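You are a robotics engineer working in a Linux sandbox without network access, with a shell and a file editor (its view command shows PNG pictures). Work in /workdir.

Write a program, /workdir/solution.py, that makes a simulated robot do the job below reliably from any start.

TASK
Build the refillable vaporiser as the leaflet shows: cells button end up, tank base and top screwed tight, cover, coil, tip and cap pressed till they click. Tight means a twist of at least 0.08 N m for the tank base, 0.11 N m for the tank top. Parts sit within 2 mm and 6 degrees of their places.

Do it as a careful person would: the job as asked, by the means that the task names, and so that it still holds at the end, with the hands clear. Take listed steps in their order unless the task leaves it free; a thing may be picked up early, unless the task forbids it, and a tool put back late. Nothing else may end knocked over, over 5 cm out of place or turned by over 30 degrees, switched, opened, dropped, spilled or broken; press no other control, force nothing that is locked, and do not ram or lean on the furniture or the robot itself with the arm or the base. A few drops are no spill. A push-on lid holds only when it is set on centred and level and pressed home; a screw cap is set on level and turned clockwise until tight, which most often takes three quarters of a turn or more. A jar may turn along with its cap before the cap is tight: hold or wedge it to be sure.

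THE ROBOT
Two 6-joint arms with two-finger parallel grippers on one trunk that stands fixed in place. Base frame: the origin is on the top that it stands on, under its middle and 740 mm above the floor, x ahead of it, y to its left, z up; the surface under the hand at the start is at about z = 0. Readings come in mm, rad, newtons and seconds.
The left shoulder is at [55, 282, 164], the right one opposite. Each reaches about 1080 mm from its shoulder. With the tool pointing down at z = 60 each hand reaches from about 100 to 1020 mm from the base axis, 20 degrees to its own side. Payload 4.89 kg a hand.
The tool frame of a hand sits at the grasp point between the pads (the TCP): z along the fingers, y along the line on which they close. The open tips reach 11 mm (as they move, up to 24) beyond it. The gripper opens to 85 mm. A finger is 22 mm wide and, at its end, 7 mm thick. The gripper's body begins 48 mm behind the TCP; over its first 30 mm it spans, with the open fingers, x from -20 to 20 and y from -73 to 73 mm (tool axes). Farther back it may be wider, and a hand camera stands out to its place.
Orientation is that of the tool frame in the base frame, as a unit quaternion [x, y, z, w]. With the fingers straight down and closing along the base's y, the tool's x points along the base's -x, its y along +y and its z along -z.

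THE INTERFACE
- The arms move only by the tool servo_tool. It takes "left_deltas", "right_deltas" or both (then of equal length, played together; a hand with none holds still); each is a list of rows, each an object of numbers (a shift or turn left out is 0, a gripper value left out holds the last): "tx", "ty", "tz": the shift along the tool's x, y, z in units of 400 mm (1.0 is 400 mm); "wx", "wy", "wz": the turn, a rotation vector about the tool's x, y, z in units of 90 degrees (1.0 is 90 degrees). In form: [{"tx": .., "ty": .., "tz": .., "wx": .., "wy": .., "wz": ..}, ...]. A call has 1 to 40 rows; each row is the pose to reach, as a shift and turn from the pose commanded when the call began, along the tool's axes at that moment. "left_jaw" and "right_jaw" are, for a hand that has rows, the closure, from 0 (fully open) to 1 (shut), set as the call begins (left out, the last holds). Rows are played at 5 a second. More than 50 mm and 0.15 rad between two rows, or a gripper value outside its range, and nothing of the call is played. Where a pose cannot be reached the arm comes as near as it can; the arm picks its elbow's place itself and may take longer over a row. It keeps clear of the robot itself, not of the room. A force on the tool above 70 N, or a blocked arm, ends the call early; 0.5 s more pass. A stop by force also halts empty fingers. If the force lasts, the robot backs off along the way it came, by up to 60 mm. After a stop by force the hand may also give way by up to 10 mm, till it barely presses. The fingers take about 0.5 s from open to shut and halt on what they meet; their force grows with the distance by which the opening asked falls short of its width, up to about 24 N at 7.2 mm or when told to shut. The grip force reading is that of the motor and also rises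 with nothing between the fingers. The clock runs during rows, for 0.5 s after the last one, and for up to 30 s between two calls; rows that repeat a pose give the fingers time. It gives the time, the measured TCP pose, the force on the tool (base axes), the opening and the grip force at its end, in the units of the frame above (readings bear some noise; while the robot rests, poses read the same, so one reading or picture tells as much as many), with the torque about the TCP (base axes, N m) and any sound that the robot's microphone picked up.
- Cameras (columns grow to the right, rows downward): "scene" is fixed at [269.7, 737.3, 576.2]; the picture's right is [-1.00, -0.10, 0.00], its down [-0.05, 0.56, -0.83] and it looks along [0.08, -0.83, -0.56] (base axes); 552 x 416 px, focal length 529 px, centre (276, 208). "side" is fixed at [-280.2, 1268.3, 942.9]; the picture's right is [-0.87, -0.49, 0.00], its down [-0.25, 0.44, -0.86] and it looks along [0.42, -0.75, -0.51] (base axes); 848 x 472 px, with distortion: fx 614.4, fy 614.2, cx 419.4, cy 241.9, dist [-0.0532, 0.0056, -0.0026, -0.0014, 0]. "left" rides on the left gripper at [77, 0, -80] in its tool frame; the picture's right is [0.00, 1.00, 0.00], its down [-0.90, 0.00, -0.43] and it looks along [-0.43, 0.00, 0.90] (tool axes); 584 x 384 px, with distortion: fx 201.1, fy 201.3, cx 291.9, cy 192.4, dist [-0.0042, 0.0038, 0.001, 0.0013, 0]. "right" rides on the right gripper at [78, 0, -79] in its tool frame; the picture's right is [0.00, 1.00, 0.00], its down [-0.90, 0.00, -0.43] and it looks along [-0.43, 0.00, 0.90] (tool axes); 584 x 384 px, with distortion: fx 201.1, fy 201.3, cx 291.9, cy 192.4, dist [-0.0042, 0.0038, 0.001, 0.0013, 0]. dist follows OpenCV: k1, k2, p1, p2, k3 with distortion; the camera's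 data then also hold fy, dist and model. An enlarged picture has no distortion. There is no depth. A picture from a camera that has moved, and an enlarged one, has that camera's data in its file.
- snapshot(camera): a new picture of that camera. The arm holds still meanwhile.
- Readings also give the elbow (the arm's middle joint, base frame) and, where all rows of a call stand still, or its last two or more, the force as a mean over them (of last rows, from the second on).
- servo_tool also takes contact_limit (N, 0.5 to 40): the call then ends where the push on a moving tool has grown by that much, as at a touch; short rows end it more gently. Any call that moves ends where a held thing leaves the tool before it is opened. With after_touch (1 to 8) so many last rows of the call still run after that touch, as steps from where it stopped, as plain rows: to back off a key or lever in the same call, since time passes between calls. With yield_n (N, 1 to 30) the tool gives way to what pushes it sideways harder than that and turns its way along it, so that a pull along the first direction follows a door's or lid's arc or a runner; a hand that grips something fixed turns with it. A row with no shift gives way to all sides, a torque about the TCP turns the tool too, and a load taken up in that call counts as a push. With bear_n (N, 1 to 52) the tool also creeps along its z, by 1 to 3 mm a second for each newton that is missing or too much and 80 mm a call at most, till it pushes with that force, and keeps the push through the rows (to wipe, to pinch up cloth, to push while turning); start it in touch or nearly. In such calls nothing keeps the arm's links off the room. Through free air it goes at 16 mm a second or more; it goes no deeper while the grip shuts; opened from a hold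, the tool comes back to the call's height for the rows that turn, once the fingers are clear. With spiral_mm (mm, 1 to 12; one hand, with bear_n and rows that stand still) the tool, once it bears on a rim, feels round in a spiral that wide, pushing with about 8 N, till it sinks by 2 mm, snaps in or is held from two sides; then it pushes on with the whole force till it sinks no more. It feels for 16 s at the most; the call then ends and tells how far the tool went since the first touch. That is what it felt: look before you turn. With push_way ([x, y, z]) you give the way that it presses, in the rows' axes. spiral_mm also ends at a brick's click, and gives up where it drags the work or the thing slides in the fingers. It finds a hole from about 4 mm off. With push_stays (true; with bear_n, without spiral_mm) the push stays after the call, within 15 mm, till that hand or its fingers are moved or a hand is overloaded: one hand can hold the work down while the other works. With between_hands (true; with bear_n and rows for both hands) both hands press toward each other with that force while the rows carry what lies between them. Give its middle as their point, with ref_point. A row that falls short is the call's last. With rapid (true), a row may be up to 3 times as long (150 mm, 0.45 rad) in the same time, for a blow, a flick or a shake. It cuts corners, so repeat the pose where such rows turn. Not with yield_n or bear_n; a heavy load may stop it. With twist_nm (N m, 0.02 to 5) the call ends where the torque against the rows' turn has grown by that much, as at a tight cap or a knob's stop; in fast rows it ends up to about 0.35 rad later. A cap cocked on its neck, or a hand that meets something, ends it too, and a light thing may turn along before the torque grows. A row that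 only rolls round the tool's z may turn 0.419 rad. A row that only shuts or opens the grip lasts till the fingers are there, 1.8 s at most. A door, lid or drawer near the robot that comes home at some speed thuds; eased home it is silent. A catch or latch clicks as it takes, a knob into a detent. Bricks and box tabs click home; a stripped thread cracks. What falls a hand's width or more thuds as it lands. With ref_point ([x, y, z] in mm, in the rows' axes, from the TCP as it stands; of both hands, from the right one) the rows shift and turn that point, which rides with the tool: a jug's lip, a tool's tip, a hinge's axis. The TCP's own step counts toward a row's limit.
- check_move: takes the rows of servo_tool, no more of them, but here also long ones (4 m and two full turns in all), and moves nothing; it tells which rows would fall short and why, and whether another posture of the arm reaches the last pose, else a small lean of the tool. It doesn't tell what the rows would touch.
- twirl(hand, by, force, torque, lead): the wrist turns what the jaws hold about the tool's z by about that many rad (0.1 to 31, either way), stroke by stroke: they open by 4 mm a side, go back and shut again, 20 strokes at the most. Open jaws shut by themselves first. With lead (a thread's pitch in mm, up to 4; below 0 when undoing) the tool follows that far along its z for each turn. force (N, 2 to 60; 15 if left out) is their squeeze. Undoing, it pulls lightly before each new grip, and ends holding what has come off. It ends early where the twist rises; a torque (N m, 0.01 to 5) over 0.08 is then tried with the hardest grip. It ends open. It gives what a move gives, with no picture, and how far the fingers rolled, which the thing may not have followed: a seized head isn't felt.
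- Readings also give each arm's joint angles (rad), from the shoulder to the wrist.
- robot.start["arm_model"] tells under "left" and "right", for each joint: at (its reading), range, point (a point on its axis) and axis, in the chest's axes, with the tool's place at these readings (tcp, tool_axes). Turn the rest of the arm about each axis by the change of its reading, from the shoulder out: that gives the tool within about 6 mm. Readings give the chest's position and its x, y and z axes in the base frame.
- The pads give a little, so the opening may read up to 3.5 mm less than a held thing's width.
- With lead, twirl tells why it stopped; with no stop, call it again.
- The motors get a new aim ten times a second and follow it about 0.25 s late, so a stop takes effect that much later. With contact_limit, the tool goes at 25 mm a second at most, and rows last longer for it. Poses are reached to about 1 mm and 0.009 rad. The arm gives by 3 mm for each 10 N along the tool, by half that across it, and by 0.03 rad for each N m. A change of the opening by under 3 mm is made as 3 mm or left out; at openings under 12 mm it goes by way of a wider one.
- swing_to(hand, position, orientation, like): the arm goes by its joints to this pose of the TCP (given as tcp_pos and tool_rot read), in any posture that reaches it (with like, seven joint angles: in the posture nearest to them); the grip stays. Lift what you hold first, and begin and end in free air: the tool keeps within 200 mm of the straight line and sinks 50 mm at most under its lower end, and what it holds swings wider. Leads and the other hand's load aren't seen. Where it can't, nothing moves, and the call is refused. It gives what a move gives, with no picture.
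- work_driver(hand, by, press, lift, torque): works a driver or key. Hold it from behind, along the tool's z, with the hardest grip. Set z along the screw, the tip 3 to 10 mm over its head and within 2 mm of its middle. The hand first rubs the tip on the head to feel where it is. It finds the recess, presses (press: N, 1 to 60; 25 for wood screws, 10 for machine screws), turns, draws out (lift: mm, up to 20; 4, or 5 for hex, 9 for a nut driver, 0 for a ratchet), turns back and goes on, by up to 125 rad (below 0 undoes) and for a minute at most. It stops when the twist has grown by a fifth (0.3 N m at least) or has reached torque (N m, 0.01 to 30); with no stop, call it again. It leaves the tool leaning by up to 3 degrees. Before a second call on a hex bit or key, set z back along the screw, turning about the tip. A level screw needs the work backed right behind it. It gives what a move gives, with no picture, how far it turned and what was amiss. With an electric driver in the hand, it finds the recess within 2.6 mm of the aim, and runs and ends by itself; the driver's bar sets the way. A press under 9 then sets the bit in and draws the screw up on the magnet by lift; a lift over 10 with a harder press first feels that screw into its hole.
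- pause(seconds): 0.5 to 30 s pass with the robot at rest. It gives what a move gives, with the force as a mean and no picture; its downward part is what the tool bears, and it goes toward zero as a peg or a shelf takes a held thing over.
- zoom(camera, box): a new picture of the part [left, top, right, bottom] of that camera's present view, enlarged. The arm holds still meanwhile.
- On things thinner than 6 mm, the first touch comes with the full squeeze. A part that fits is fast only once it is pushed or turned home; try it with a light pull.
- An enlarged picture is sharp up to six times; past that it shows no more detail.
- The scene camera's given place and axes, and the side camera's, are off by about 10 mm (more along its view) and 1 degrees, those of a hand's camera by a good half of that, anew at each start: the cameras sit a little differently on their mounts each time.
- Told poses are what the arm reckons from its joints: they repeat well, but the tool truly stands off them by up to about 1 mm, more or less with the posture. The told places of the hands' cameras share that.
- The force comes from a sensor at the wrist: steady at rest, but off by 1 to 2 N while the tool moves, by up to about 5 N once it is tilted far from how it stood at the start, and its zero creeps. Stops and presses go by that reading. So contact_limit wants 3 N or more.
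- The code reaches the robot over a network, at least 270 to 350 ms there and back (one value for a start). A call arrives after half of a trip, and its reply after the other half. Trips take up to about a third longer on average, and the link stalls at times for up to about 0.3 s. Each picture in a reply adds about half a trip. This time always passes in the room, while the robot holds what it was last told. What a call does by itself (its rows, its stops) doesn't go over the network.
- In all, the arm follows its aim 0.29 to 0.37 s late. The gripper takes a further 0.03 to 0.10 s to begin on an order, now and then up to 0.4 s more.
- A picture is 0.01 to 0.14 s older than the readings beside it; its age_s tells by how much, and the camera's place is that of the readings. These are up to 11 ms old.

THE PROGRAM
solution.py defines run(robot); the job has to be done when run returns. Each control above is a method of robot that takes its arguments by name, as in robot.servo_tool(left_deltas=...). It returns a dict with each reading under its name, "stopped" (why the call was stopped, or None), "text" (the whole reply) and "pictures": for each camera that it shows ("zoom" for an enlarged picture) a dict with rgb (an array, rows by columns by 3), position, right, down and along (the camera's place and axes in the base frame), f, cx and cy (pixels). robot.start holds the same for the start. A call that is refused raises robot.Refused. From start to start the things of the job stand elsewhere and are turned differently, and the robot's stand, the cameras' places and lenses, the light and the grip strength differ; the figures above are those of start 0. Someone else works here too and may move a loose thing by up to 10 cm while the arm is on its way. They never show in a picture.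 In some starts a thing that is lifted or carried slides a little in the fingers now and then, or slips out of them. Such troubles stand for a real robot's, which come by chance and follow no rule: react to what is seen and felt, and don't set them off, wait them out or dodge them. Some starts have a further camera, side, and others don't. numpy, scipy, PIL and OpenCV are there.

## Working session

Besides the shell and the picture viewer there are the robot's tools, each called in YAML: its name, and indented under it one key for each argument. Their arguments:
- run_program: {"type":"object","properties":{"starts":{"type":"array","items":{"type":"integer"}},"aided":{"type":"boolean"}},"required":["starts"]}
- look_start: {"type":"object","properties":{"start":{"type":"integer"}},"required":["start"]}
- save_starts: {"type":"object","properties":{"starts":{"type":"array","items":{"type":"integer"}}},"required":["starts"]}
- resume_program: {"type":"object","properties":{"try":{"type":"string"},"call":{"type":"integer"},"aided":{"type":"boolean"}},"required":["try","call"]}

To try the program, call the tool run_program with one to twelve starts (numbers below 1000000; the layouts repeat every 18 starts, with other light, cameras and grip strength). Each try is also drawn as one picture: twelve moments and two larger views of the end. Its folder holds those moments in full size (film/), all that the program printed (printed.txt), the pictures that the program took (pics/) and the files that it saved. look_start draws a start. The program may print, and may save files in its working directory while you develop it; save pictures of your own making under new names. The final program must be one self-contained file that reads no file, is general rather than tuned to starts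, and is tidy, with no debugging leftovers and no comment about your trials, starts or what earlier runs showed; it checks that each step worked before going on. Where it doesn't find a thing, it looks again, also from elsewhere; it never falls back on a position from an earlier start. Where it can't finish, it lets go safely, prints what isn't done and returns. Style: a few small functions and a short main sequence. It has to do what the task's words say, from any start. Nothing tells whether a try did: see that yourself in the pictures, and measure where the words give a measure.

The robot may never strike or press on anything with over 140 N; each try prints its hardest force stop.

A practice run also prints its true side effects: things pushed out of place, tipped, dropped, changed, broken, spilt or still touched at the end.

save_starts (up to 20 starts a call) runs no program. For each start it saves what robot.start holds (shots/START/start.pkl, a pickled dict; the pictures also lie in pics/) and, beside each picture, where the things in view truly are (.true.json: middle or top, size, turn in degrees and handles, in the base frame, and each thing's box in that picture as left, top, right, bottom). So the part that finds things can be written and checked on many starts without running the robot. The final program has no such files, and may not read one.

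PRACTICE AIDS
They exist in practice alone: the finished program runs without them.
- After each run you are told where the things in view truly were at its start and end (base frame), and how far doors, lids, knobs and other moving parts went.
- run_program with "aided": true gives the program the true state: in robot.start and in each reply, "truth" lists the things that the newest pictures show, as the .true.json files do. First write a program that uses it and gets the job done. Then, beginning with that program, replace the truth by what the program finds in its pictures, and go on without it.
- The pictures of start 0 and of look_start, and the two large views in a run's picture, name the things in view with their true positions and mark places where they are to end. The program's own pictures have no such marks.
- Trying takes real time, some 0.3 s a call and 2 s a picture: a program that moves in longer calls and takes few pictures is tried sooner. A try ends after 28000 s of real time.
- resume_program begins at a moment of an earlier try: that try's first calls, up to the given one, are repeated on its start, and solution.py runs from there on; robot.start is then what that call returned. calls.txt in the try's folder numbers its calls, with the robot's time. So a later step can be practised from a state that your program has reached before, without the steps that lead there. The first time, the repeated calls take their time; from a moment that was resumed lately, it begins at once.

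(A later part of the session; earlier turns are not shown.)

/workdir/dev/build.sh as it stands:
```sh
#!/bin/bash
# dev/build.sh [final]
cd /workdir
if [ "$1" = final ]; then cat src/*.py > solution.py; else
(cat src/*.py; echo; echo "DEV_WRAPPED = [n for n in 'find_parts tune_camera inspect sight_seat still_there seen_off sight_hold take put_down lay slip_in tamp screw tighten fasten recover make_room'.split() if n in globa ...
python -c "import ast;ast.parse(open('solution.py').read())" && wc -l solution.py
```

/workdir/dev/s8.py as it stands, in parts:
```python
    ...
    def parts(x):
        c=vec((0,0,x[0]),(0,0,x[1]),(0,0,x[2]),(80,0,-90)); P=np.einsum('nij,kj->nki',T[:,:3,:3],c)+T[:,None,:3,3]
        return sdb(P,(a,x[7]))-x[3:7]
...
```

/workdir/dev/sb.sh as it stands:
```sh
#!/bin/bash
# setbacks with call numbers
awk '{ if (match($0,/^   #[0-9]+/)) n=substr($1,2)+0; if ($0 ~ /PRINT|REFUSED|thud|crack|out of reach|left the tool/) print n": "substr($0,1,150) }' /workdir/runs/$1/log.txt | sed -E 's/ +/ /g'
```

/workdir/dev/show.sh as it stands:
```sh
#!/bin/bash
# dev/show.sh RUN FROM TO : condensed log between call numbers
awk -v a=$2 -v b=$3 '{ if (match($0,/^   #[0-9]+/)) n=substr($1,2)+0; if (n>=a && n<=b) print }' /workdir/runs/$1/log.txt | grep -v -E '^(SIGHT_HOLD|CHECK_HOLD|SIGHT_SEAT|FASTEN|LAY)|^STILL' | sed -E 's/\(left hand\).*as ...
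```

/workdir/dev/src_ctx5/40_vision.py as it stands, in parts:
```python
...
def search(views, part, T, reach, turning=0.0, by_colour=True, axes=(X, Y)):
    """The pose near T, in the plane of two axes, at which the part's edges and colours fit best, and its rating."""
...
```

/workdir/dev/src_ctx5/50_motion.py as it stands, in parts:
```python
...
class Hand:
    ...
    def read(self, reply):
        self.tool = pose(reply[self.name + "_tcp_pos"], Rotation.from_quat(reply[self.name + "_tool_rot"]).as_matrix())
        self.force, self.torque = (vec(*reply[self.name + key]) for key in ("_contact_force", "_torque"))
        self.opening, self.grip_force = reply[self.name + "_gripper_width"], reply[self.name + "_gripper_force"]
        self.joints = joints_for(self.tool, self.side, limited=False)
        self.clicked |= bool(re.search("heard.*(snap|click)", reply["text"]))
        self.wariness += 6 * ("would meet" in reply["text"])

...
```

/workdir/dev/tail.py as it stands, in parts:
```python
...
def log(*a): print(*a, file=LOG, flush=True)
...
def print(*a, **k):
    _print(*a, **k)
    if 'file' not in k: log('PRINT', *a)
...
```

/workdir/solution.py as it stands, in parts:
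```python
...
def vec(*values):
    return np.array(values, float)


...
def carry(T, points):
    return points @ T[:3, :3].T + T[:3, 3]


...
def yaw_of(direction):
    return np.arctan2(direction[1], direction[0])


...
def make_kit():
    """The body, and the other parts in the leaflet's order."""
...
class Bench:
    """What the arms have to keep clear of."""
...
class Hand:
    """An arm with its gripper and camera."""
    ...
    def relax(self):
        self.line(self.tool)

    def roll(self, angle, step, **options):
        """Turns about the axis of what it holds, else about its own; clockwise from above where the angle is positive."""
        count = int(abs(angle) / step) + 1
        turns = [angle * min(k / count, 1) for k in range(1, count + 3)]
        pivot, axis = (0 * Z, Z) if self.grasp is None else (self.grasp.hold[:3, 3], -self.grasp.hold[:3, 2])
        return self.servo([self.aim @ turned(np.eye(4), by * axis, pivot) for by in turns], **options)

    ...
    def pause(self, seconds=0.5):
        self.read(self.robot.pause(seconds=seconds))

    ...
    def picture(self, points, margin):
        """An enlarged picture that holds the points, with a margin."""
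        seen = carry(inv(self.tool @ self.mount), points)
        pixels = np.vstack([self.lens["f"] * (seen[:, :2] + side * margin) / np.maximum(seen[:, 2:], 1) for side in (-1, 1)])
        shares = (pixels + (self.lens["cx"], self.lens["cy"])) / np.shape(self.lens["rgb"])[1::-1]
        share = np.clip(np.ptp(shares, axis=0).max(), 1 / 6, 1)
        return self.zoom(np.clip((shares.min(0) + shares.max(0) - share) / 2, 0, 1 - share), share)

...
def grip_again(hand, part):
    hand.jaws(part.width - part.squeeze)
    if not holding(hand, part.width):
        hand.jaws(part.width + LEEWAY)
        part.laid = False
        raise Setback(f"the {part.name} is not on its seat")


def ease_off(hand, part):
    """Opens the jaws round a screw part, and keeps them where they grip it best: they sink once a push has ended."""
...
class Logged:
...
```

```bash
cd /workdir && cp -r src dev/src_041; cat > dev/chk.py <<'E'
import sys,re,glob
for d in sorted(sum((glob.glob(f'/workdir/runs/{a}*') for a in sys.argv[1:]),[])):
    L=open(d+'/log.txt').read().split('\n'); out=[]; mode=None
    for i,l in enumerate(L):
        if l.startswith('TIGHTEN'):
            tz=[]; idle=None
            for m in L[i+1:]:
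                if not m.startswith('   #'): break
                t=float(re.search(r'Tz (\S+)',m).group(1))
                if 'seconds' in m: idle=t
                elif 'bear=' in m: tz.append(t-idle)
                elif tz: break
            out.append(f"{l.split()[2]}:{len(tz)}:"+','.join(f'{x*100:.0f}' for x in tz[-4:]))
        if 'heard' in l and 'snap' in l: out.append('snap'+(re.search(r'bear=(\d+)',l).group(1) if 'bear=' in l else '?'))
        elif 'heard' in l: out.append(re.search(r'heard: (\w+)',l).group(1))
        if 'search seen_off' in l: out.append('seal '+l.split('ring ')[1].split(' n')[0].replace(' off',''))
    print(d.split('/')[-1],re.sub(r' +',' ',' '.join(out)))
E
python dev/chk.py 041; dev/sb.sh 041_start48; grep -h "END cpu" runs/041*/log.txt | tr '\n' ' '; grep -n "sight_seat body borne" runs/041_start42/log.txt | awk 'NR%2==0' | sed -E 's/.*-> //; s/z\[.*//' | tr '\n' ' '
```

```text
041_start39 snap20 base:3:11,11,15 snap20 seal 0.26 [ 0. -0.5 -0.2] top:4:13,15,14,19 snap30 snap30
041_start42 snap20 base:4:8,6,12,23 snap30 seal 0.24 [-0.7 -0.3 0.2] top:7:15,12,17,21 snap30 snap30
041_start46 snap30 base:7:13,10,8,21 snap30 seal 0.22 [ 1.1 -0.2 0.5] top:3:12,17,23 snap30 snap20
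041_start48 snap30 thud base:6:8,12,14,22 snap30 seal 0.26 [ 0.1 -0.2 0. ] thud top:6:13,4,13,20 snap30 snap20
041_start49 snap20 base:6:8,5,10,22 snap20 seal 0.21 [ 0.1 -0.6 0.2] top:12:9,8,9,9 top:8:11,9,17,23 snap20 snap20
041_start50 snap12 base:1:17 snap30 seal 0.23 [ 0.7 -0. -0. ] top:1:18 snap20 snap30
168: #168 t326 l12 p 299.6 -24.1 177 F 0.4 -0.3 0.1 Tz 0.02 w 16.1 0.1 heard: thud | stopped in row 7 the held thing left the tool
168: PRINT Setback: the left arm fell short: stopped in row 7 (left hand): the held thing left the tool; the commanded pose is now the measured one
243: #243 t486 l4 p 400.2 260.2 67.8 F 0.4 0.3 -0.7 Tz 0.0 w 13.9 0.0 stopped in row 4 the held thing left the tool
243: PRINT Setback: the tank base has slipped out
366: #366 t752 l21 p 257.3 -137.5 186.6 F 0.4 0.3 0.8 Tz 0.0 w 22.3 0.0 stopped in row 8 the held thing left the tool
366: PRINT Setback: the left arm fell short: stopped in row 8 (left hand): the held thing left the tool; the commanded pose is now the measured one
524: #524 t1061 l2 p 300.8 27.9 126 F -0.9 0.9 3.2 Tz -0.03 w 17.2 0.1 stopped in row 2 the held thing left the tool
570: #570 t1143 l16 p 136 -157.8 217.7 F -0.5 0.7 0.6 Tz 0.01 w 21.6 0.1 heard: thud | stopped in row 7 the held thing left the tool
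570: PRINT Setback: the left arm fell short: stopped in row 7 (left hand): the held thing left the tool; the commanded pose is now the measured one
719: #719 t1509 l29 p 160.6 119.6 51.9 F -0.9 2.1 2.4 Tz -0.26 w 6.5 0.1 stopped in row 29 the held thing left the tool
719: PRINT Setback: the left arm fell short: stopped in row 29 (left hand): the held thing left the tool; the commanded pose is now the measured one
863: PRINT The vaporiser is built.
END cpu 180.567366676 END cpu 200.459947083 END cpu 216.617889291 END cpu 420.161514472 END cpu 237.781655008 END cpu 222.436111007 [ 500.5 -240.3    0. ] yaw 0.1  [ 500.7 -240.5    0. ] yaw -0.0  [ 500.6 -240.4    0. ] yaw 0.2  [ 500.6 -240.6    0. ] yaw 0.4  [ 501.8 -241.4    0. ] yaw -0.5  [ 501.8 -242.     0. ] yaw -0.7  [ 501.9 -241.7    0. ] yaw -0.9  [ 502.5 -241.6    0. ] yaw -0.9  [ 502.6 -241.8    0. ] yaw -1.3  [ 502.8 -241.9    0. ] yaw -1.1  [ 502.5 -242.1    0. ] yaw -1.2  [ 504.4 -241.     0. ] yaw -6.8  [ 504.7 -240.9    0. ] yaw -6.9  [ 504.6 -241.1    0. ] yaw -6.7  
```

View /workdir/runs/041_start42/film.png

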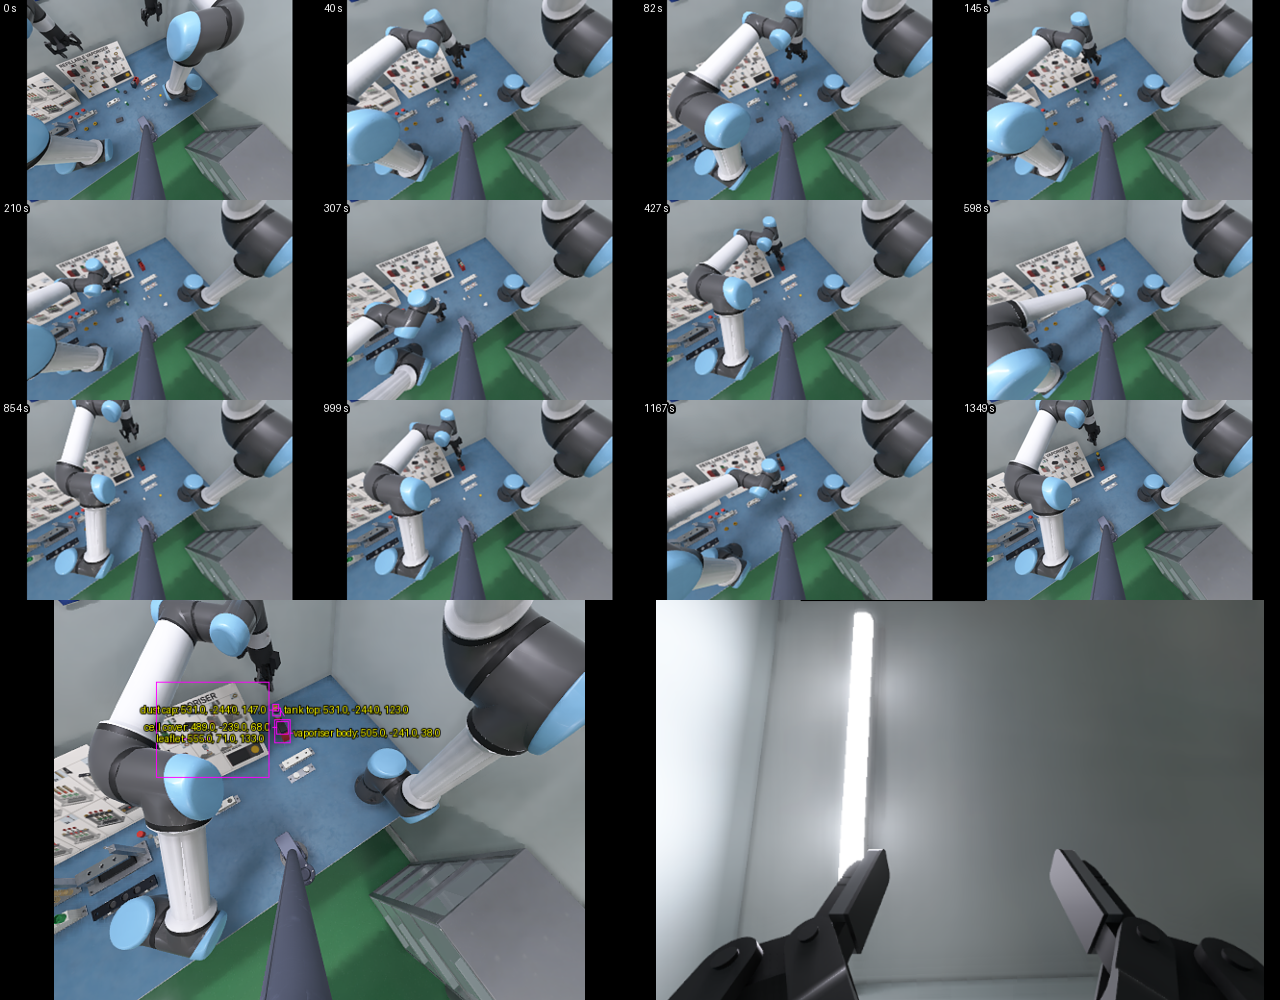

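```bash
cd /workdir && python - <<'E'
import re,glob
for d in sorted(glob.glob('runs/041*')+glob.glob('runs/038_start8')+glob.glob('runs/025*')):
    L=open(d+'/log.txt').read().split('\n')
    for i,l in enumerate(L):
        if l.startswith('SCREW') or l.startswith('TIGHTEN'):
            if l.startswith('SCREW'): print('\n'+d[5:],l.split()[3],end=': ')
            else: print(' T',end=' ')
            for m in L[i+1:]:
                if not m.startswith('   #'): break
                t=re.search(r'Tz (\S+)',m).group(1); z=re.search(r' p \S+ \S+ (\S+)',m).group(1)
                if 'seconds' in m: print(f'idle{t}',end=' ')
                elif 'twist' in m: print(f"[{re.search(r'l(\d+)',m).group(1)}{'/'+re.search(r'row (\d+)',m).group(1) if 'row' in m else ''} z{z} {t}]",end='')
                elif 'bear=' in m: print(f'{float(t)*100:.0f}',end=' ')
                elif 'jaw=' not in m and l.startswith('TIGHTEN') : print(f'({t} z{z})',end='')
E
echo; dev/show.sh 041_start48 712 722 | cut -c1-160; dev/show.sh 041_start48 236 244 | cut -c1-160
```

```text
025_start0 base: [33 z113.4 0.02][31 z112.2 0.03][31 z111 0.02][31/16 z110.5 -0.09] T idle0.0 8 7 11 13 24 (0.11 z110.2)(0.0 z139)
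025_start0 top: [31 z151.3 0.02][31 z149.1 0.03][31 z148 0.02][31 z147.2 0.02][31/22 z146.6 -0.06] T idle0.0 9 9 12 1 15 9 18 (0.04 z143)(-0.01 z171.6)
025_start1 base: [32 z113.7 0.02][31 z112.2 0.01][31 z111.9 0.03][31/18 z111 -0.07] T idle0.01 6 6 13 14 13 14 17 (-0.02 z109.2)(-0.02 z139.1)
025_start1 top: [32 z151.4 0.01][31 z150.5 0.0][31 z149.4 -0.01][31 z148.1 0.0][31/23 z147 -0.07] T idle0.0 20 (0.11 z147)(-0.01 z171.3)
025_start11 base: [31 z113.8 0.02][31 z112.7 0.02][31 z111.3 0.02][31/17 z110.7 -0.08] T idle0.01 9 10 9 9 14 18 (0.0 z110.3)(-0.01 z139.6)
025_start11 top: [33 z151.1 0.01][31 z149.7 -0.01][31 z148.6 0.02][31 z147.1 0.03][31/21 z146.6 -0.1] T idle-0.01 13 5 11 18 (0.0 z146.3)(-0.03 z171.6)
025_start6 base: [38 z113.6 0.04][31 z111.1 0.04][31 z109.9 0.04][31/14 z109.9 -0.05] T idle0.04 11 14 24 (0.13 z109.8)(0.01 z136)
038_start8 base: [40 z113.7 0.02][31 z112.2 0.03][31 z110.9 0.02][31/11 z110.5 -0.04] T idle0.02 14 14 36 (0.09 z110.6)(0.01 z139.6)
038_start8 top: [33 z152.1 0.03][31 z149 0.04][31 z147.9 0.03][31 z146.7 0.03][31/23 z145.8 -0.04] T idle0.02 14 22 (0.12 z145.9)(0.0 z172)
041_start39 base: [32 z113.5 0.05][31 z112.5 0.05][31 z111.7 0.04][31/20 z111.6 -0.06] T idle0.02 13 13 17 (0.02 z112)(0.02 z111.5)
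041_start39 top: [34 z151.3 0.04][31 z150.1 0.03][31 z149.3 0.03][31 z149 0.03][31/22 z150.2 -0.08] T idle0.01 14 16 15 20 (0.08 z150)(0.01 z150)
041_start42 base: [27 z114.8 -0.01][19 z113.2 -0.01][19 z112.1 0.01][19 z110.6 0.0][19 z109.7 0.0][19/12 z110.7 -0.06] T idle-0.01 7 5 11 22 (0.11 z110.2)(0.01 z107.9)(-0.01 z111.1)
041_start42 top: [28 z151.2 0.0][21 z150.6 -0.01][21 z149.2 0.0][21 z148.2 -0.01][21 z147.2 -0.01][21 z146.1 0.01][21/19 z146.3 -0.09] T idle-0.02 1 4 5 13 10 15 19 (0.08 z147.2)(-0.02 z143.9)(-0.05 z147.3)
041_start46 base: [39 z114 0.0][31 z113.1 0.0][31 z112.4 -0.01][31/15 z113.7 -0.12] T idle-0.02 9 0 11 11 8 6 19 (0.0 z113.9)(-0.01 z113.7)
041_start46 top: [31 z151.2 0.0][31 z150 0.01][31 z149.8 -0.01][31 z148.4 -0.01][31/23 z148.2 -0.05] T idle-0.01 11 16 22 (0.01 z148.1)(-0.03 z149)(-0.03 z148.4)
041_start48 base: [32 z113.7 0.01][31 z112 0.03][31 z110.6 -0.01][31/18 z110.7 -0.08] T idle-0.01 4 6 7 11 13 21 (0.1 z109.6)(-0.02 z111.1)
041_start48 top: [32 z150.9 0.01][31 z150.6 0.01][31 z150.2 0.03][31 z149.1 0.01][31/24 z149 -0.08] T idle0.01 6 7 14 5 14 21 (0.04 z149.7)(-0.01 z150)
041_start49 base: [33 z113.3 0.01][31 z112.7 0.01][31 z111.9 0.01][31/16 z111.2 -0.07] T idle-0.01 6 5 7 4 9 21 (-0.11 z110.7)(-0.01 z110.5)
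041_start49 top: [32 z151.5 0.01][31 z150.2 0.0][31 z149.9 0.02][31 z149.6 0.01][31/13 z151.8 0.0] T idle-0.02 4 4 4 5 1 3 5 6 7 6 7 7 (-0.01 z150.8)(-0.03 z150.6)(-0.02 z150.4)[30/10 z150.6 -0.08](-0.08 z150.6)(-0.02 z150.5)(-0.02 z150.5) T idle-0.02 6 8 11 5 9 7 15 21 (0.0 z149.5)(0.0 z148.5)(0.0 z148.5)(-0.02 z149.4)
041_start50 base: [31 z113.6 0.02][31 z112.2 0.0][31 z111.4 0.01][31/19 z110.9 -0.09] T idle-0.01 16 (0.08 z110.6)(-0.01 z110.5)
041_start50 top: [32 z151.2 0.01][31 z149.8 -0.01][31 z148.2 0.0][31 z146.7 0.0][31/25 z147.6 -0.07] T idle-0.01 17 (0.06 z147.6)(-0.01 z147.7)
 #712 t1494 l12 jaw=27 p 135.7 -147.2 54.1 F -0.5 0.3 1.8 Tz 0.05 w 27.1 0.0 
 fit k[179] still_there drip tip borne 0.86 moved [-0.33 0.28 -0.53] 0.0deg -> [ 139.4 -191.8 7. ] yaw 96.1 z[-0.081, 0.997, 0.0] (vs truth@713 [-0.5 0.2 -1. ] 
 #714 t1498 l8 contact=5 p 137.6 -170.1 26 F -0.9 1 1.5 Tz 0.08 w 27.1 0.0 
 fit k[180] still_there drip tip borne 0.82 moved [-0.22 0.18 -0.34] 0.0deg -> [ 139.5 -191.9 7.2] yaw 99.0 z[-0.081, 0.997, 0.0] (vs truth@715 [-0.4 0.1 -0.8] 
 fit k[181] sight_hold drip tip borne 0.80 moved [ 0.21 -0.19 0.35] 0.0deg -> [ 139.5 -192.1 7.1] yaw -85.4 z[-0.081, 0.997, -0.0] (vs truth@716 [-0.4 -0.1 -0.9
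 fit k[182] sight_hold drip tip borne 0.80 moved [ 0.45 -0.19 0.24] 4.1deg -> [ 139.5 -192.1 7.1] yaw -85.5 z[-0.081, 0.997, -0.003] (vs truth@716 [-0.4 -0.1 -0
 #717 t1500 l2 jaw=6 p 137.7 -170 26.2 F -0.9 0.9 2.1 Tz 0.08 w 14.8 26.6 
 #718 t1502 l5 p 136.2 -146.9 54.3 F -0.9 0 0.8 Tz 0.08 w 14.8 26.9 
PUT_DOWN
 #719 t1509 l29 p 160.6 119.6 51.9 F -0.9 2.1 2.4 Tz -0.26 w 6.5 0.1 stopped in row 29 the held thing left the tool
PRINT Setback: the left arm fell short:  the held thing left the tool; the commanded pose is now the measured one
RECOVER body
 #720 t1511 l2 jaw=27 p 160.6 119.7 51.8 F -0.9 2.2 2.1 Tz -0.28 w 27.1 0.1 
 #721 t1513 l4 p 160.5 119.5 92.1 F -0.6 1.9 1.2 Tz -0.26 w 27.1 0.1 
FIND_PARTS
 #722 t1519 l23 jaw=85 p 351.1 391.3 249.6 F 0.3 0.2 0.2 w 85.2 0.0 
 #236 check_move every row is in reach
 grasp building=True pitch -0>0 w 25.0 at [400.4 259.9 39.6] yaw 0
TAKE
 #237 t477 l4 jaw=37 p 399.8 260.3 68.2 F 0.3 0.3 0.6 w 37.6 0.1 
 fit k[59] still_there tank base borne 0.71 moved [-0.34 -0.24 -0.15] 0.0deg -> [400. 259.6 -0.2] yaw -0.0 z[-0.0, -0.0, 1.0] (vs truth@238 [0. 0.6 0.1] tilt 0 
 #239 t480 l6 contact=5 p 400.2 260.2 40 F 0.4 0.7 0 w 37.6 0.1 
 fit k[60] still_there tank base borne 0.73 moved [-0.33 -0.38 -0.15] 0.0deg -> [400. 259.5 -0.2] yaw -0.0 z[-0.0, -0.0, 1.0] (vs truth@240 [0. 0.5 0.1] tilt 0 
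 fit k[61] sight_hold tank base borne 0.73 moved [-0.08 -0.38 0.72] 0.1deg -> [400.5 259.5 -0.7] yaw -0.0 z[-0.002, -0.0, 1.0] (vs truth@241 [ 0.5 0.5 -0.5] til
 fit k[62] sight_hold tank base borne 0.73 moved [ 0.16 -0.38 0.23] 1.8deg -> [400.6 259.5 -0.7] yaw -0.0 z[-0.007, -0.0, 1.0] (vs truth@241 [ 0.5 0.5 -0.5] til
 #242 t484 l2 jaw=16 p 400 260.2 40.1 F 0.7 0.6 0.6 w 24.8 36.3 
 #243 t486 l4 p 400.2 260.2 67.8 F 0.4 0.3 -0.7 w 13.9 0.0 stopped in row 4 the held thing left the tool
PRINT Setback: the tank base has slipped out
RECOVER body
 #244 t487 l2 jaw=37 p 400.3 260.2 67.7 F 0.1 0.5 -0.4 w 37.2 0.1 
```

```bash
cd /workdir && grep -n -A16 "TIGHTEN tank base" runs/041_start49/log.txt | cut -c1-130; grep -A12 "TIGHTEN tank top" runs/041_start39/log.txt | cut -c1-130
cat > dev/tail_twist.py <<'E'


def run(robot):
    first = robot.snapshot(camera='left')
    class R:
        start = dict(robot.pause(seconds=.5)); Refused = robot.Refused
        def __getattr__(s, n): return getattr(robot, n)
    r = R(); r.start['pictures'] = {'left': first['pictures']['left'], 'right': first['pictures']['left']}
    rob = Logged(r); STATE['robot'] = rob; STATE['in'] = ['x']
    body, *parts = make_kit(); bench = Bench([body]); bench.tint = vec(-.5, .05)
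    hand, other = Hand(rob, "left", bench), Hand(rob, "right", bench); hand.other, other.other = other, hand
    part = parts[3] if hand.tool[2, 3] < 130 else parts[8]
    y0 = yaw_of(hand.tool[:3, 0]); idle = hand.torque[2]
    def now(): return f"{(y0 - yaw_of(hand.tool[:3, 0]) + 1) % (2 * np.pi) - 1:.2f}:{hand.torque[2] - idle:.2f}"
    def truth():
        hand.picture(carry(hand.tool, vec((0, 0, 40))), 60)
        return [(n, rob.truth[n][-1][1].get('yaw')) for n in ('vaporiser body', part.name) if n in rob.truth]
    for limit, force in ((.2, 14), (.2, 14), (.45, 28)):
        out = [truth()]; grip_again(hand, part); out.append(now())
        for k in range(12):
            hand.roll(.03 if limit < .3 else .05, .1, bear_n=force); out.append(now())
            if hand.torque[2] - idle > limit: break
        hand.pause(1); out.append('rest ' + now()); hand.relax(); out.append('relax ' + now()); ease_off(hand, part); out.append(truth())
        print(*out)
E
dev/build.sh && cat dev/tail_twist.py >> solution.py
```

```text
285:TIGHTEN tank base cpu 100
286-   #215 t454 l0 seconds=0.5 p 135 139.3 111.1 F -0.1 0.1 -0.4 Tz -0.01 w 36.8 0.1 
287-   #216 t456 l2 jaw=16 p 135 139.3 111.3 F -0.6 0.2 0.5 Tz -0.02 w 24.8 33.0 
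288-   #217 t457 l3 bear=13 p 135.2 139.1 111.2 F -3.4 2.7 14.3 Tz 0.06 w 24.8 33.0 
289-   #218 t459 l3 bear=14 p 135.4 139 111.2 F -2.2 2.2 11.7 Tz 0.05 w 24.8 33.0 
290-   #219 t460 l3 bear=15 p 135.6 138.9 111.2 F -2.4 2.7 15.1 Tz 0.07 w 24.8 33.2 
291-   #220 t462 l3 bear=16 p 135.4 138.9 110.9 F -0.2 3.3 16.9 Tz 0.04 w 24.8 32.6 
292-   #221 t463 l3 bear=17 p 135.5 138.7 110.8 F 0.3 3.3 16.5 Tz 0.09 w 24.8 33.1 
293-   #222 t465 l3 bear=18 p 135.9 138.1 110.6 F -1.2 0.7 18.8 Tz 0.21 w 24.8 33.2 
294-   #223 t466 l2  p 135.2 138.9 110.7 F 0.4 -2.1 1 Tz -0.11 w 24.8 32.8 
295-   #224 t468 l2 jaw=37 p 135.1 139.2 110.5 F -0.1 0.2 0.8 Tz -0.01 w 36.8 0.1 
296-   #225 t469 l2  p 135.1 139.2 110.5 F -0.2 0.2 0.9 Tz -0.01 w 36.8 0.1 
297-TAMP body tank base cpu 100
298-   #226 t471 l3  p 134.2 139.6 140.1 F -0.4 -0.1 -0.2 Tz -0.03 w 36.8 0.0 
299-   #227 t472 l2 jaw=0 p 134.3 139.5 140.2 F -0.2 -0.1 -0.2 Tz -0.03 w 0.0 32.6 
300-   #228 t474 l2  p 134.3 139.5 140.2 F -0.3 -0.4 -0.3 Tz -0.03 w 0.0 33.2 
301-   #229 t476 l10 contact=4 p 134.7 139.8 126.1 F -1.1 0.2 0.7 Tz -0.01 w 0.0 33.0 stopped in row 9 changed by as much as was a
TIGHTEN tank top cpu 141
   #463 t947 l0 seconds=0.5 p 345.4 -29.1 150.2 F 0.2 1.1 1.8 Tz 0.01 w 42.3 0.0 
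   #464 t949 l2 jaw=21 p 344.8 -29.2 150.3 F -0.8 1.3 1.3 Tz 0.01 w 29.6 37.4 
   #465 t951 l3 bear=13 p 344.9 -29.2 150.1 F -3.5 2.9 13.4 Tz 0.14 w 29.6 37.3 
   #466 t952 l3 bear=14 p 345 -29.4 150.1 F -3.7 2.5 13.5 Tz 0.16 w 29.6 37.7 
   #467 t954 l3 bear=15 p 345.1 -29.1 150 F -3.7 3.1 16.2 Tz 0.15 w 29.2 36.5 
   #468 t955 l3 bear=16 p 345.3 -29.2 150 F -3.3 3 16.3 Tz 0.2 w 28.7 36.6 
   #469 t957 l2  p 345.3 -29 150 F -0.8 1.4 1.8 Tz 0.08 w 28.7 36.6 
   #470 t958 l2 jaw=42 p 345.3 -29 150 F -0.5 1.1 1.9 Tz 0.01 w 42.0 0.0 
   #471 t960 l2  p 345.3 -29 150 F -0.5 1 1.9 Tz 0.01 w 42.0 0.1 
TAMP body tank top cpu 141
   #472 t961 l3  p 345.2 -28.8 174.4 F 0.1 1.6 1 Tz 0.0 w 42.0 0.2 
   #473 t963 l2 jaw=0 p 345.2 -28.8 174.3 F -0.2 1.4 1.3 Tz 0.0 w 0.0 20.6 
1787 solution.py
```

resume_program:
  try: "041_start39"
  call: 471
  aided: true

```text
start 39: the program ran to its end; ended at 1035 s after 53 calls; force stops 0; side effects: w tank top is still touched; picture: runs/042_start39/film.png
truly, at the start (base frame, mm): vaporiser body middle [365.0, -15.0, 38.0], turned -148.0 degrees; battery cell middle [468.0, 135.0, 33.0], turned 92.0 degrees; battery cell middle [371.0, -109.0, 33.0], turned 137.0 degrees; air ring middle [334.0, -179.0, 17.0], turned -90.0 degrees; seal ring middle [334.0, -231.0, 16.0], turned -90.0 degrees; tank tube middle [323.0, -371.0, 13.0], turned -66.0 degrees; cell cover middle [289.0, 217.0, 8.0], turned -134.0 degrees; tank base middle [304.0, 138.0, 15.0], turned -164.0 degrees; heating coil middle [166.0, -203.0, 6.0], turned 15.0 degrees; tank top middle [479.0, 81.0, 12.0], turned 163.0 degrees; drip tip middle [234.0, -217.0, 8.0], turned 50.0 degrees; dust cap middle [285.0, -34.0, 7.0], turned 38.0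 degrees; leaflet middle [618.0, 29.0, 133.0], turned -92.0 degrees; dosing plunger middle [384.0, 306.0, 63.0], turned -90.0 degrees; dosing plunger middle [384.0, 350.0, 63.0], turned -90.0 degrees; leaflet middle [608.0, 565.0, 133.0], turned -90.0 degrees
truly, at the end (base frame, mm): vaporiser body middle [371.0, -31.0, 38.0], turned 158.0 degrees; battery cell middle [375.0, -32.0, 39.0], turned 26.0 degrees; battery cell middle [397.0, -41.0, 39.0], turned 101.0 degrees; air ring middle [347.0, -22.0, 90.0], turned 172.0 degrees; seal ring middle [347.0, -22.0, 95.0], turned -102.0 degrees; tank tube middle [347.0, -22.0, 110.0], turned -81.0 degrees; cell cover middle [386.0, -37.0, 68.0], turned -22.0 degrees; tank base middle [347.0, -22.0, 87.0], turned 174.0 degrees; heating coil middle [347.0, -22.0, 106.0], turned 67.0 degrees; tank top middle [347.0, -22.0, 123.0], turned 103.0 degrees; drip tip middle [234.0, -217.0, 8.0], turned 50.0 degrees; dust cap middle [285.0, -34.0, 7.0], turned 38.0 degrees; leaflet middle [618.0, 29.0, 133.0], turned -92.0 degrees; dosing plunger middle [384.0, 306.0, 63.0], turned -90.0 degrees; thumb nut middle [294.0, 315.0, 9.0], turned -90.0 degrees; dosing plunger middle [384.0, 350.0, 63.0], turned -90.0 degrees
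[('vaporiser body', -163.0), ('tank top', 156.0)] 0.01:0.00 0.03:0.16 0.06:0.20 0.09:0.16 0.12:0.14 0.15:0.16 0.18:0.02 0.21:0.02 0.24:0.02 0.27:0.04 0.30:0.03 0.34:0.08 0.36:0.05 rest 0.36:0.03 relax 0.37:-0.01 [('vaporiser body', 179.0), ('tank top', 136.0)]
[('vaporiser body', 179.0), ('tank top', 136.0)] 0.37:0.00 0.39:0.23 rest 0.39:0.14 relax 0.40:0.03 [('vaporiser body', 178.0), ('tank top', 134.0)]
[('vaporiser body', 178.0), ('tank top', 134.0)] 0.42:0.00 0.45:0.21 0.50:0.26 0.56:0.21 0.60:0.32 0.65:0.30 0.70:0.35 0.75:0.37 0.80:0.32 0.86:0.17 0.91:0.23 0.95:0.33 1.00:0.21 rest 1.01:0.06 relax 1.02:-0.01 [('vaporiser body', 158.0), ('tank top', 103.0)]
```

```bash
cd /workdir; dev/build.sh; free -m | head -2
```

```text
1787 solution.py
               total        used        free      shared  buff/cache   available
Mem:            3984         359        3632          13         233        3625
```

run_program:
  starts: [38,43,45,47,51,52,53]
  aided: true

```text
start 38: the program ran to its end; ended at 1043 s after 481 calls; force stops 0; side effects: none; picture: runs/043_start38/film.png
truly, at the start (base frame, mm): vaporiser body middle [256.0, 112.0, 38.0], turned -58.0 degrees; battery cell middle [272.0, 200.0, 33.0], turned 115.0 degrees; battery cell middle [408.0, 95.0, 33.0], turned -95.0 degrees; air ring middle [334.0, -79.0, 17.0], turned -90.0 degrees; seal ring middle [334.0, -131.0, 16.0], turned -90.0 degrees; tank tube middle [470.0, 67.0, 13.0], turned -39.0 degrees; cell cover middle [447.0, -12.0, 8.0], turned 94.0 degrees; tank base middle [353.0, -220.0, 15.0], turned -71.0 degrees; heating coil middle [300.0, 27.0, 6.0], turned -60.0 degrees; tank top middle [574.0, -209.0, 12.0], turned -86.0 degrees; drip tip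 middle [364.0, 141.0, 8.0], turned -123.0 degrees; dust cap middle [274.0, -237.0, 7.0], turned 28.0 degrees; leaflet middle [614.0, 41.0, 133.0], turned -89.0 degrees; dosing plunger middle [384.0, 406.0, 63.0], turned -90.0 degrees; dosing plunger middle [384.0, 450.0, 63.0], turned -90.0 degrees; dosing plunger middle [384.0, 494.0, 63.0], turned -90.0 degrees
truly, at the end (base frame, mm): vaporiser body middle [268.0, 112.0, 38.0], turned -76.0 degrees; battery cell middle [267.0, 116.0, 39.0], turned 132.0 degrees; battery cell middle [262.0, 139.0, 39.0], turned -110.0 degrees; air ring middle [274.0, 88.0, 89.0], turned -63.0 degrees; seal ring middle [274.0, 88.0, 95.0], turned -48.0 degrees; tank tube middle [274.0, 87.0, 110.0], turned -10.0 degrees; cell cover middle [264.0, 128.0, 68.0], turned 104.0 degrees; tank base middle [274.0, 87.0, 87.0], turned -70.0 degrees; heating coil middle [274.0, 87.0, 106.0], turned 28.0 degrees; tank top middle [274.0, 87.0, 123.0], turned -78.0 degrees; drip tip middle [372.0, 152.0, 8.0], turned -33.0 degrees; dust cap middle [274.0, -237.0, 7.0], turned 28.0 degrees; dosing plunger middle [384.0, 406.0, 63.0], turned -90.0 degrees; leaflet middle [614.0, 41.0, 133.0], turned -89.0 degrees; thumb nut middle [294.0, 415.0, 9.0], turned -90.0 degrees; dosing plunger middle [384.0, 450.0, 63.0], turned -90.0 degrees
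Setback: the left arm finds no free way
Setback: the left arm finds no free way
Setback: the left arm finds no free way
Setback: the left arm finds no free way
Setback: the left arm finds no free way
Setback: the left arm finds no free way
Setback: the left arm finds no free way
Setback: the left arm finds no free way
Setback: the left arm finds no free way
Setback: the left arm finds no free way
Setback: the left arm finds no free way
Setback: the left arm finds no free way
Setback: the left arm finds no free way
Setback: the left arm finds no free way
Setback: the left arm finds no free way
Setback: the left arm finds no free way
Setback: the left arm finds no free way
Setback: the left arm finds no free way
Setback: the left arm finds no free way
Setback: the left arm finds no free way
Setback: the left arm finds no free way
Setback: the left arm finds no free way
Setback: the left arm finds no free way
Setback: the left arm finds no free way
Setback: the left arm finds no free way
Setback: the left arm finds no free way
Setback: the left arm finds no free way
Setback: the left arm finds no free way
Setback: the left arm finds no free way
Not done: drip tip, dust cap

start 43: the program ran to its end; ended at 1447 s after 693 calls; force stops 0; side effects: none; picture: runs/043_start43/film.png
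truly, at the start (base frame, mm): vaporiser body middle [160.0, 22.0, 38.0], turned 24.0 degrees; battery cell middle [388.0, 10.0, 33.0], turned -75.0 degrees; battery cell middle [214.0, 97.0, 33.0], turned 111.0 degrees; air ring middle [284.0, -229.0, 17.0], turned -90.0 degrees; seal ring middle [284.0, -281.0, 16.0], turned -90.0 degrees; tank tube middle [269.0, 62.0, 13.0], turned -67.0 degrees; cell cover middle [346.0, -57.0, 8.0], turned 32.0 degrees; tank base middle [254.0, -2.0, 15.0], turned -172.0 degrees; tank top middle [236.0, -152.0, 12.0], turned -179.0 degrees; drip tip middle [166.0, -191.0, 8.0], turned -119.0 degrees; dust cap middle [270.0, -455.0, 7.0], turned 74.0 degrees; leaflet middle [555.0, -7.0, 133.0], turned -83.0 degrees; dosing plunger middle [334.0, 256.0, 63.0], turned -90.0 degrees; dosing plunger middle [334.0, 300.0, 63.0], turned -90.0 degrees; dosing plunger middle [334.0, 344.0, 63.0], turned -90.0 degrees
truly, at the end (base frame, mm): vaporiser body middle [163.0, 20.0, 38.0], turned 21.0 degrees; battery cell middle [159.0, 18.0, 39.0], turned -85.0 degrees; battery cell middle [137.0, 10.0, 39.0], turned 102.0 degrees; air ring middle [187.0, 30.0, 89.0], turned -129.0 degrees; seal ring middle [187.0, 29.0, 95.0], turned -128.0 degrees; tank tube middle [187.0, 29.0, 110.0], turned -13.0 degrees; cell cover middle [148.0, 14.0, 68.0], turned 21.0 degrees; tank base middle [187.0, 29.0, 87.0], turned -166.0 degrees; tank top middle [187.0, 29.0, 123.0], turned -140.0 degrees; drip tip middle [187.0, 29.0, 140.0], turned 39.0 degrees; dust cap middle [187.0, 29.0, 147.0], turned -12.0 degrees; dosing plunger middle [334.0, 256.0, 63.0], turned -90.0 degrees; thumb nut middle [244.0, 265.0, 9.0], turned -90.0 degrees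; dosing plunger middle [334.0, 300.0, 63.0], turned -90.0 degrees; dosing plunger middle [334.0, 344.0, 63.0], turned -90.0 degrees; thumb nut middle [244.0, 335.0, 9.0], turned -90.0 degrees
Setback: the left arm finds no free way
Setback: the left arm finds no free way
Setback: the seal ring is not home
Setback: the seal ring is not home
The vaporiser is built.

start 45: the program ran to its end; ended at 1708 s after 823 calls; force stops 0; side effects: none; picture: runs/043_start45/film.png
truly, at the start (base frame, mm): vaporiser body middle [25.0, -204.0, 38.0], turned 71.0 degrees; battery cell middle [286.0, 327.0, 9.0], turned 179.0 degrees; battery cell middle [238.0, 39.0, 33.0], turned -85.0 degrees; air ring middle [234.0, -79.0, 17.0], turned -90.0 degrees; seal ring middle [234.0, -131.0, 16.0], turned -90.0 degrees; tank tube middle [122.0, 98.0, 13.0], turned 102.0 degrees; cell cover middle [11.0, 197.0, 8.0], turned -30.0 degrees; tank base middle [119.0, -231.0, 15.0], turned -51.0 degrees; heating coil middle [222.0, -221.0, 6.0], turned 61.0 degrees; tank top middle [298.0, 57.0, 12.0], turned -154.0 degrees; drip tip middle [188.0, -114.0, 8.0], turned -32.0 degrees; dust cap middle [137.0, -164.0, 7.0], turned 20.0 degrees; leaflet middle [517.0, 8.0, 133.0], turned -93.0 degrees
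truly, at the end (base frame, mm): vaporiser body middle [26.0, -208.0, 38.0], turned 72.0 degrees; battery cell middle [25.0, -212.0, 39.0], turned 38.0 degrees; battery cell middle [18.0, -235.0, 39.0], turned -58.0 degrees; air ring middle [34.0, -184.0, 89.0], turned -93.0 degrees; seal ring middle [34.0, -184.0, 95.0], turned -31.0 degrees; tank tube middle [34.0, -184.0, 110.0], turned 157.0 degrees; cell cover middle [21.0, -224.0, 68.0], turned -108.0 degrees; tank base middle [34.0, -184.0, 87.0], turned -83.0 degrees; heating coil middle [34.0, -184.0, 106.0], turned -102.0 degrees; tank top middle [34.0, -184.0, 123.0], turned -169.0 degrees; drip tip middle [34.0, -184.0, 140.0], turned -14.0 degrees; dust cap middle [34.0, -184.0, 147.0], turned 32.0 degrees
Setback: the seal ring is not home
Setback: the seal ring is not home
Setback: the seal ring is not home
Setback: the seal ring is not home
The vaporiser is built.

start 47: the program ran to its end; ended at 1378 s after 664 calls; force stops 0; side effects: none; picture: runs/043_start47/film.png
truly, at the start (base frame, mm): vaporiser body middle [183.0, 63.0, 38.0], turned -155.0 degrees; battery cell middle [475.0, 158.0, 33.0], turned -156.0 degrees; battery cell middle [459.0, 108.0, 33.0], turned -117.0 degrees; air ring middle [334.0, -179.0, 17.0], turned -90.0 degrees; seal ring middle [334.0, -231.0, 16.0], turned -90.0 degrees; tank tube middle [445.0, -7.0, 13.0], turned 102.0 degrees; cell cover middle [190.0, -90.0, 8.0], turned -138.0 degrees; tank base middle [402.0, -94.0, 15.0], turned 103.0 degrees; heating coil middle [447.0, -71.0, 6.0], turned -135.0 degrees; tank top middle [259.0, -333.0, 12.0], turned -19.0 degrees; drip tip middle [486.0, -146.0, 8.0], turned -17.0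 degrees; dust cap middle [277.0, -215.0, 7.0], turned 57.0 degrees; leaflet middle [617.0, 16.0, 133.0], turned -90.0 degrees; dosing plunger middle [384.0, 306.0, 63.0], turned -90.0 degrees
truly, at the end (base frame, mm): vaporiser body middle [187.0, 57.0, 38.0], turned -158.0 degrees; battery cell middle [191.0, 59.0, 39.0], turned -180.0 degrees; battery cell middle [213.0, 67.0, 39.0], turned -154.0 degrees; air ring middle [163.0, 48.0, 89.0], turned -128.0 degrees; seal ring middle [163.0, 48.0, 95.0], turned -143.0 degrees; tank tube middle [163.0, 48.0, 110.0], turned 92.0 degrees; cell cover middle [202.0, 63.0, 68.0], turned -158.0 degrees; tank base middle [163.0, 48.0, 87.0], turned 85.0 degrees; heating coil middle [163.0, 48.0, 106.0], turned -134.0 degrees; tank top middle [163.0, 48.0, 123.0], turned -79.0 degrees; drip tip middle [163.0, 48.0, 140.0], turned 68.0 degrees; dust cap middle [163.0, 48.0, 147.0], turned 93.0 degrees; thumb nut middle [294.0, 315.0, 9.0], turned -90.0 degrees; dosing plunger middle [384.0, 306.0, 63.0], turned -90.0 degrees; dosing plunger middle [384.0, 350.0, 63.0], turned -90.0 degrees; thumb nut middle [294.0, 385.0, 9.0], turned -90.0 degrees
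Setback: the left arm fell short: stopped in row 21 (left hand): the held thing left the tool; the commanded pose is now the measured one
The vaporiser is built.

start 51: the program ran to its end; ended at 1115 s after 537 calls; force stops 0; side effects: none; picture: runs/043_start51/film.png
truly, at the start (base frame, mm): vaporiser body middle [219.0, -21.0, 38.0], turned -122.0 degrees; battery cell middle [206.0, 216.0, 33.0], turned -77.0 degrees; battery cell middle [194.0, -168.0, 33.0], turned -82.0 degrees; air ring middle [284.0, -179.0, 17.0], turned -90.0 degrees; seal ring middle [284.0, -231.0, 16.0], turned -90.0 degrees; tank tube middle [408.0, -24.0, 13.0], turned 26.0 degrees; cell cover middle [124.0, 88.0, 8.0], turned 2.0 degrees; tank base middle [225.0, -274.0, 15.0], turned -87.0 degrees; heating coil middle [349.0, -344.0, 6.0], turned 128.0 degrees; tank top middle [291.0, -91.0, 12.0], turned 75.0 degrees; drip tip middle [392.0, -113.0, 8.0], turned 84.0 degrees; dust cap middle [354.0, -18.0, 7.0], turned 106.0 degrees; leaflet middle [573.0, -31.0, 133.0], turned -94.0 degrees; dosing plunger middle [334.0, 306.0, 63.0], turned -90.0 degrees; dosing plunger middle [334.0, 350.0, 63.0], turned -90.0 degrees; dosing plunger middle [334.0, 394.0, 63.0], turned -90.0 degrees
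truly, at the end (base frame, mm): vaporiser body middle [228.0, -32.0, 38.0], turned -137.0 degrees; battery cell middle [248.0, -13.0, 39.0], turned -78.0 degrees; battery cell middle [231.0, -29.0, 39.0], turned -84.0 degrees; air ring middle [209.0, -49.0, 89.0], turned -122.0 degrees; seal ring middle [209.0, -49.0, 95.0], turned -75.0 degrees; tank tube middle [209.0, -50.0, 110.0], turned -21.0 degrees; cell cover middle [240.0, -21.0, 68.0], turned 43.0 degrees; tank base middle [209.0, -50.0, 87.0], turned -89.0 degrees; heating coil middle [209.0, -50.0, 106.0], turned -32.0 degrees; tank top middle [209.0, -50.0, 123.0], turned 64.0 degrees; drip tip middle [209.0, -50.0, 140.0], turned 52.0 degrees; dust cap middle [209.0, -50.0, 147.0], turned 104.0 degrees; leaflet middle [573.0, -31.0, 133.0], turned -94.0 degrees; dosing plunger middle [334.0, 306.0, 63.0], turned -90.0 degrees; thumb nut middle [244.0, 315.0, 9.0], turned -90.0 degrees
Setback: the left arm finds no free way
The vaporiser is built.

start 52: the program ran to its end; ended at 807 s after 367 calls; force stops 0; side effects: none; picture: runs/043_start52/film.png
truly, at the start (base frame, mm): vaporiser body middle [268.0, 42.0, 38.0], turned -45.0 degrees; battery cell middle [318.0, 223.0, 33.0], turned 138.0 degrees; battery cell middle [107.0, 53.0, 33.0], turned 53.0 degrees; air ring middle [234.0, -179.0, 17.0], turned -90.0 degrees; seal ring middle [234.0, -231.0, 16.0], turned -86.0 degrees; tank tube middle [26.0, -145.0, 13.0], turned 98.0 degrees; cell cover middle [73.0, -67.0, 8.0], turned 146.0 degrees; tank base middle [334.0, -62.0, 15.0], turned -54.0 degrees; heating coil middle [110.0, -4.0, 6.0], turned -76.0 degrees; tank top middle [202.0, -34.0, 12.0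], turned -171.0 degrees; drip tip middle [277.0, -89.0, 8.0], turned 8.0 degrees; dust cap middle [430.0, -268.0, 7.0], turned -16.0 degrees; leaflet middle [487.0, 3.0, 133.0], turned -92.0 degrees
truly, at the end (base frame, mm): vaporiser body middle [421.0, 303.0, 38.0], turned -3.0 degrees; battery cell middle [417.0, 303.0, 39.0], turned 135.0 degrees; battery cell middle [394.0, 305.0, 39.0], turned -175.0 degrees; air ring middle [447.0, 301.0, 89.0], turned 81.0 degrees; seal ring middle [234.0, -231.0, 16.0], turned -86.0 degrees; tank tube middle [26.0, -145.0, 13.0], turned 98.0 degrees; cell cover middle [405.0, 304.0, 68.0], turned 176.0 degrees; tank base middle [447.0, 301.0, 87.0], turned 18.0 degrees; heating coil middle [192.0, 74.0, 6.0], turned 68.0 degrees; tank top middle [202.0, -34.0, 12.0], turned -171.0 degrees; drip tip middle [277.0, -89.0, 8.0], turned 8.0 degrees; dust cap middle [430.0, -268.0, 7.0], turned -16.0 degrees; dosing plunger middle [284.0, 306.0, 63.0], turned -90.0 degrees; thumb nut middle [194.0, 315.0, 9.0], turned -90.0 degrees; leaflet middle [487.0, 3.0, 133.0], turned -92.0 degrees; dosing plunger middle [284.0, 350.0, 63.0], turned -90.0 degrees
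Setback: there is no room to set the coil down
Setback: there is no room to set the coil down
Setback: there is no room to set the coil down
Setback: there is no room to set the coil down
Setback: there is no room to set the coil down
Setback: there is no room to set the coil down
Setback: there is no room to set the coil down
Setback: there is no room to set the coil down
Setback: there is no room to set the coil down
Setback: there is no room to set the coil down
Setback: there is no room to set the coil down
Setback: there is no room to set the coil down
Setback: there is no room to set the coil down
Setback: there is no room to set the coil down
Setback: there is no room to set the coil down
Setback: there is no room to set the coil down
Setback: there is no room to set the coil down
Setback: there is no room to set the coil down
Setback: there is no room to set the coil down
Setback: there is no room to set the coil down
Setback: there is no room to set the coil down
Setback: there is no room to set the coil down
Setback: there is no room to set the coil down
Setback: there is no room to set the coil down
Setback: there is no room to set the coil down
Setback: there is no room to set the coil down
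Setback: there is no room to set the coil down
Setback: there is no room to set the coil down
Setback: there is no room to set the coil down
Not done: coil, seal ring, tube, tank top, drip tip, dust cap

start 53: the program ran to its end; ended at 1767 s after 886 calls; force stops 0; side effects: none; picture: runs/043_start53/film.png
truly, at the start (base frame, mm): vaporiser body middle [232.0, 103.0, 38.0], turned -104.0 degrees; battery cell middle [267.0, 285.0, 33.0], turned 126.0 degrees; battery cell middle [303.0, 141.0, 33.0], turned -132.0 degrees; air ring middle [284.0, -79.0, 17.0], turned -90.0 degrees; seal ring middle [284.0, -131.0, 16.0], turned -90.0 degrees; tank tube middle [367.0, 73.0, 13.0], turned 57.0 degrees; cell cover middle [95.0, -84.0, 8.0], turned -55.0 degrees; tank base middle [403.0, -4.0, 15.0], turned 18.0 degrees; heating coil middle [181.0, -11.0, 6.0], turned -119.0 degrees; tank top middle [196.0, -90.0, 12.0], turned -118.0 degrees; drip tip middle [91.0, 57.0, 8.0], turned 142.0 degrees; dust cap middle [338.0, 20.0, 7.0], turned 99.0 degrees; leaflet middle [559.0, -3.0, 133.0], turned -91.0 degrees; dosing plunger middle [334.0, 406.0, 63.0], turned -90.0 degrees
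truly, at the end (base frame, mm): vaporiser body middle [239.0, 101.0, 38.0], turned -113.0 degrees; battery cell middle [250.0, 126.0, 39.0], turned 103.0 degrees; battery cell middle [240.0, 105.0, 39.0], turned 130.0 degrees; air ring middle [229.0, 77.0, 89.0], turned -99.0 degrees; seal ring middle [229.0, 77.0, 95.0], turned -35.0 degrees; tank tube middle [229.0, 77.0, 110.0], turned 82.0 degrees; cell cover middle [245.0, 115.0, 68.0], turned -113.0 degrees; tank base middle [229.0, 77.0, 87.0], turned 10.0 degrees; heating coil middle [229.0, 77.0, 106.0], turned 68.0 degrees; tank top middle [229.0, 77.0, 123.0], turned -126.0 degrees; drip tip middle [229.0, 77.0, 140.0], turned 36.0 degrees; dust cap middle [229.0, 77.0, 147.0], turned 146.0 degrees; leaflet middle [559.0, -3.0, 133.0], turned -91.0 degrees; dosing plunger middle [334.0, 406.0, 63.0], turned -90.0 degrees
Setback: the tube has slipped out
Setback: the fingers met something on their way to the drip tip
Setback: the fingers met something on their way to the drip tip
Setback: the fingers met something on their way to the drip tip
Setback: the fingers met something on their way to the drip tip
Setback: the fingers met something on their way to the drip tip
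The vaporiser is built.
```

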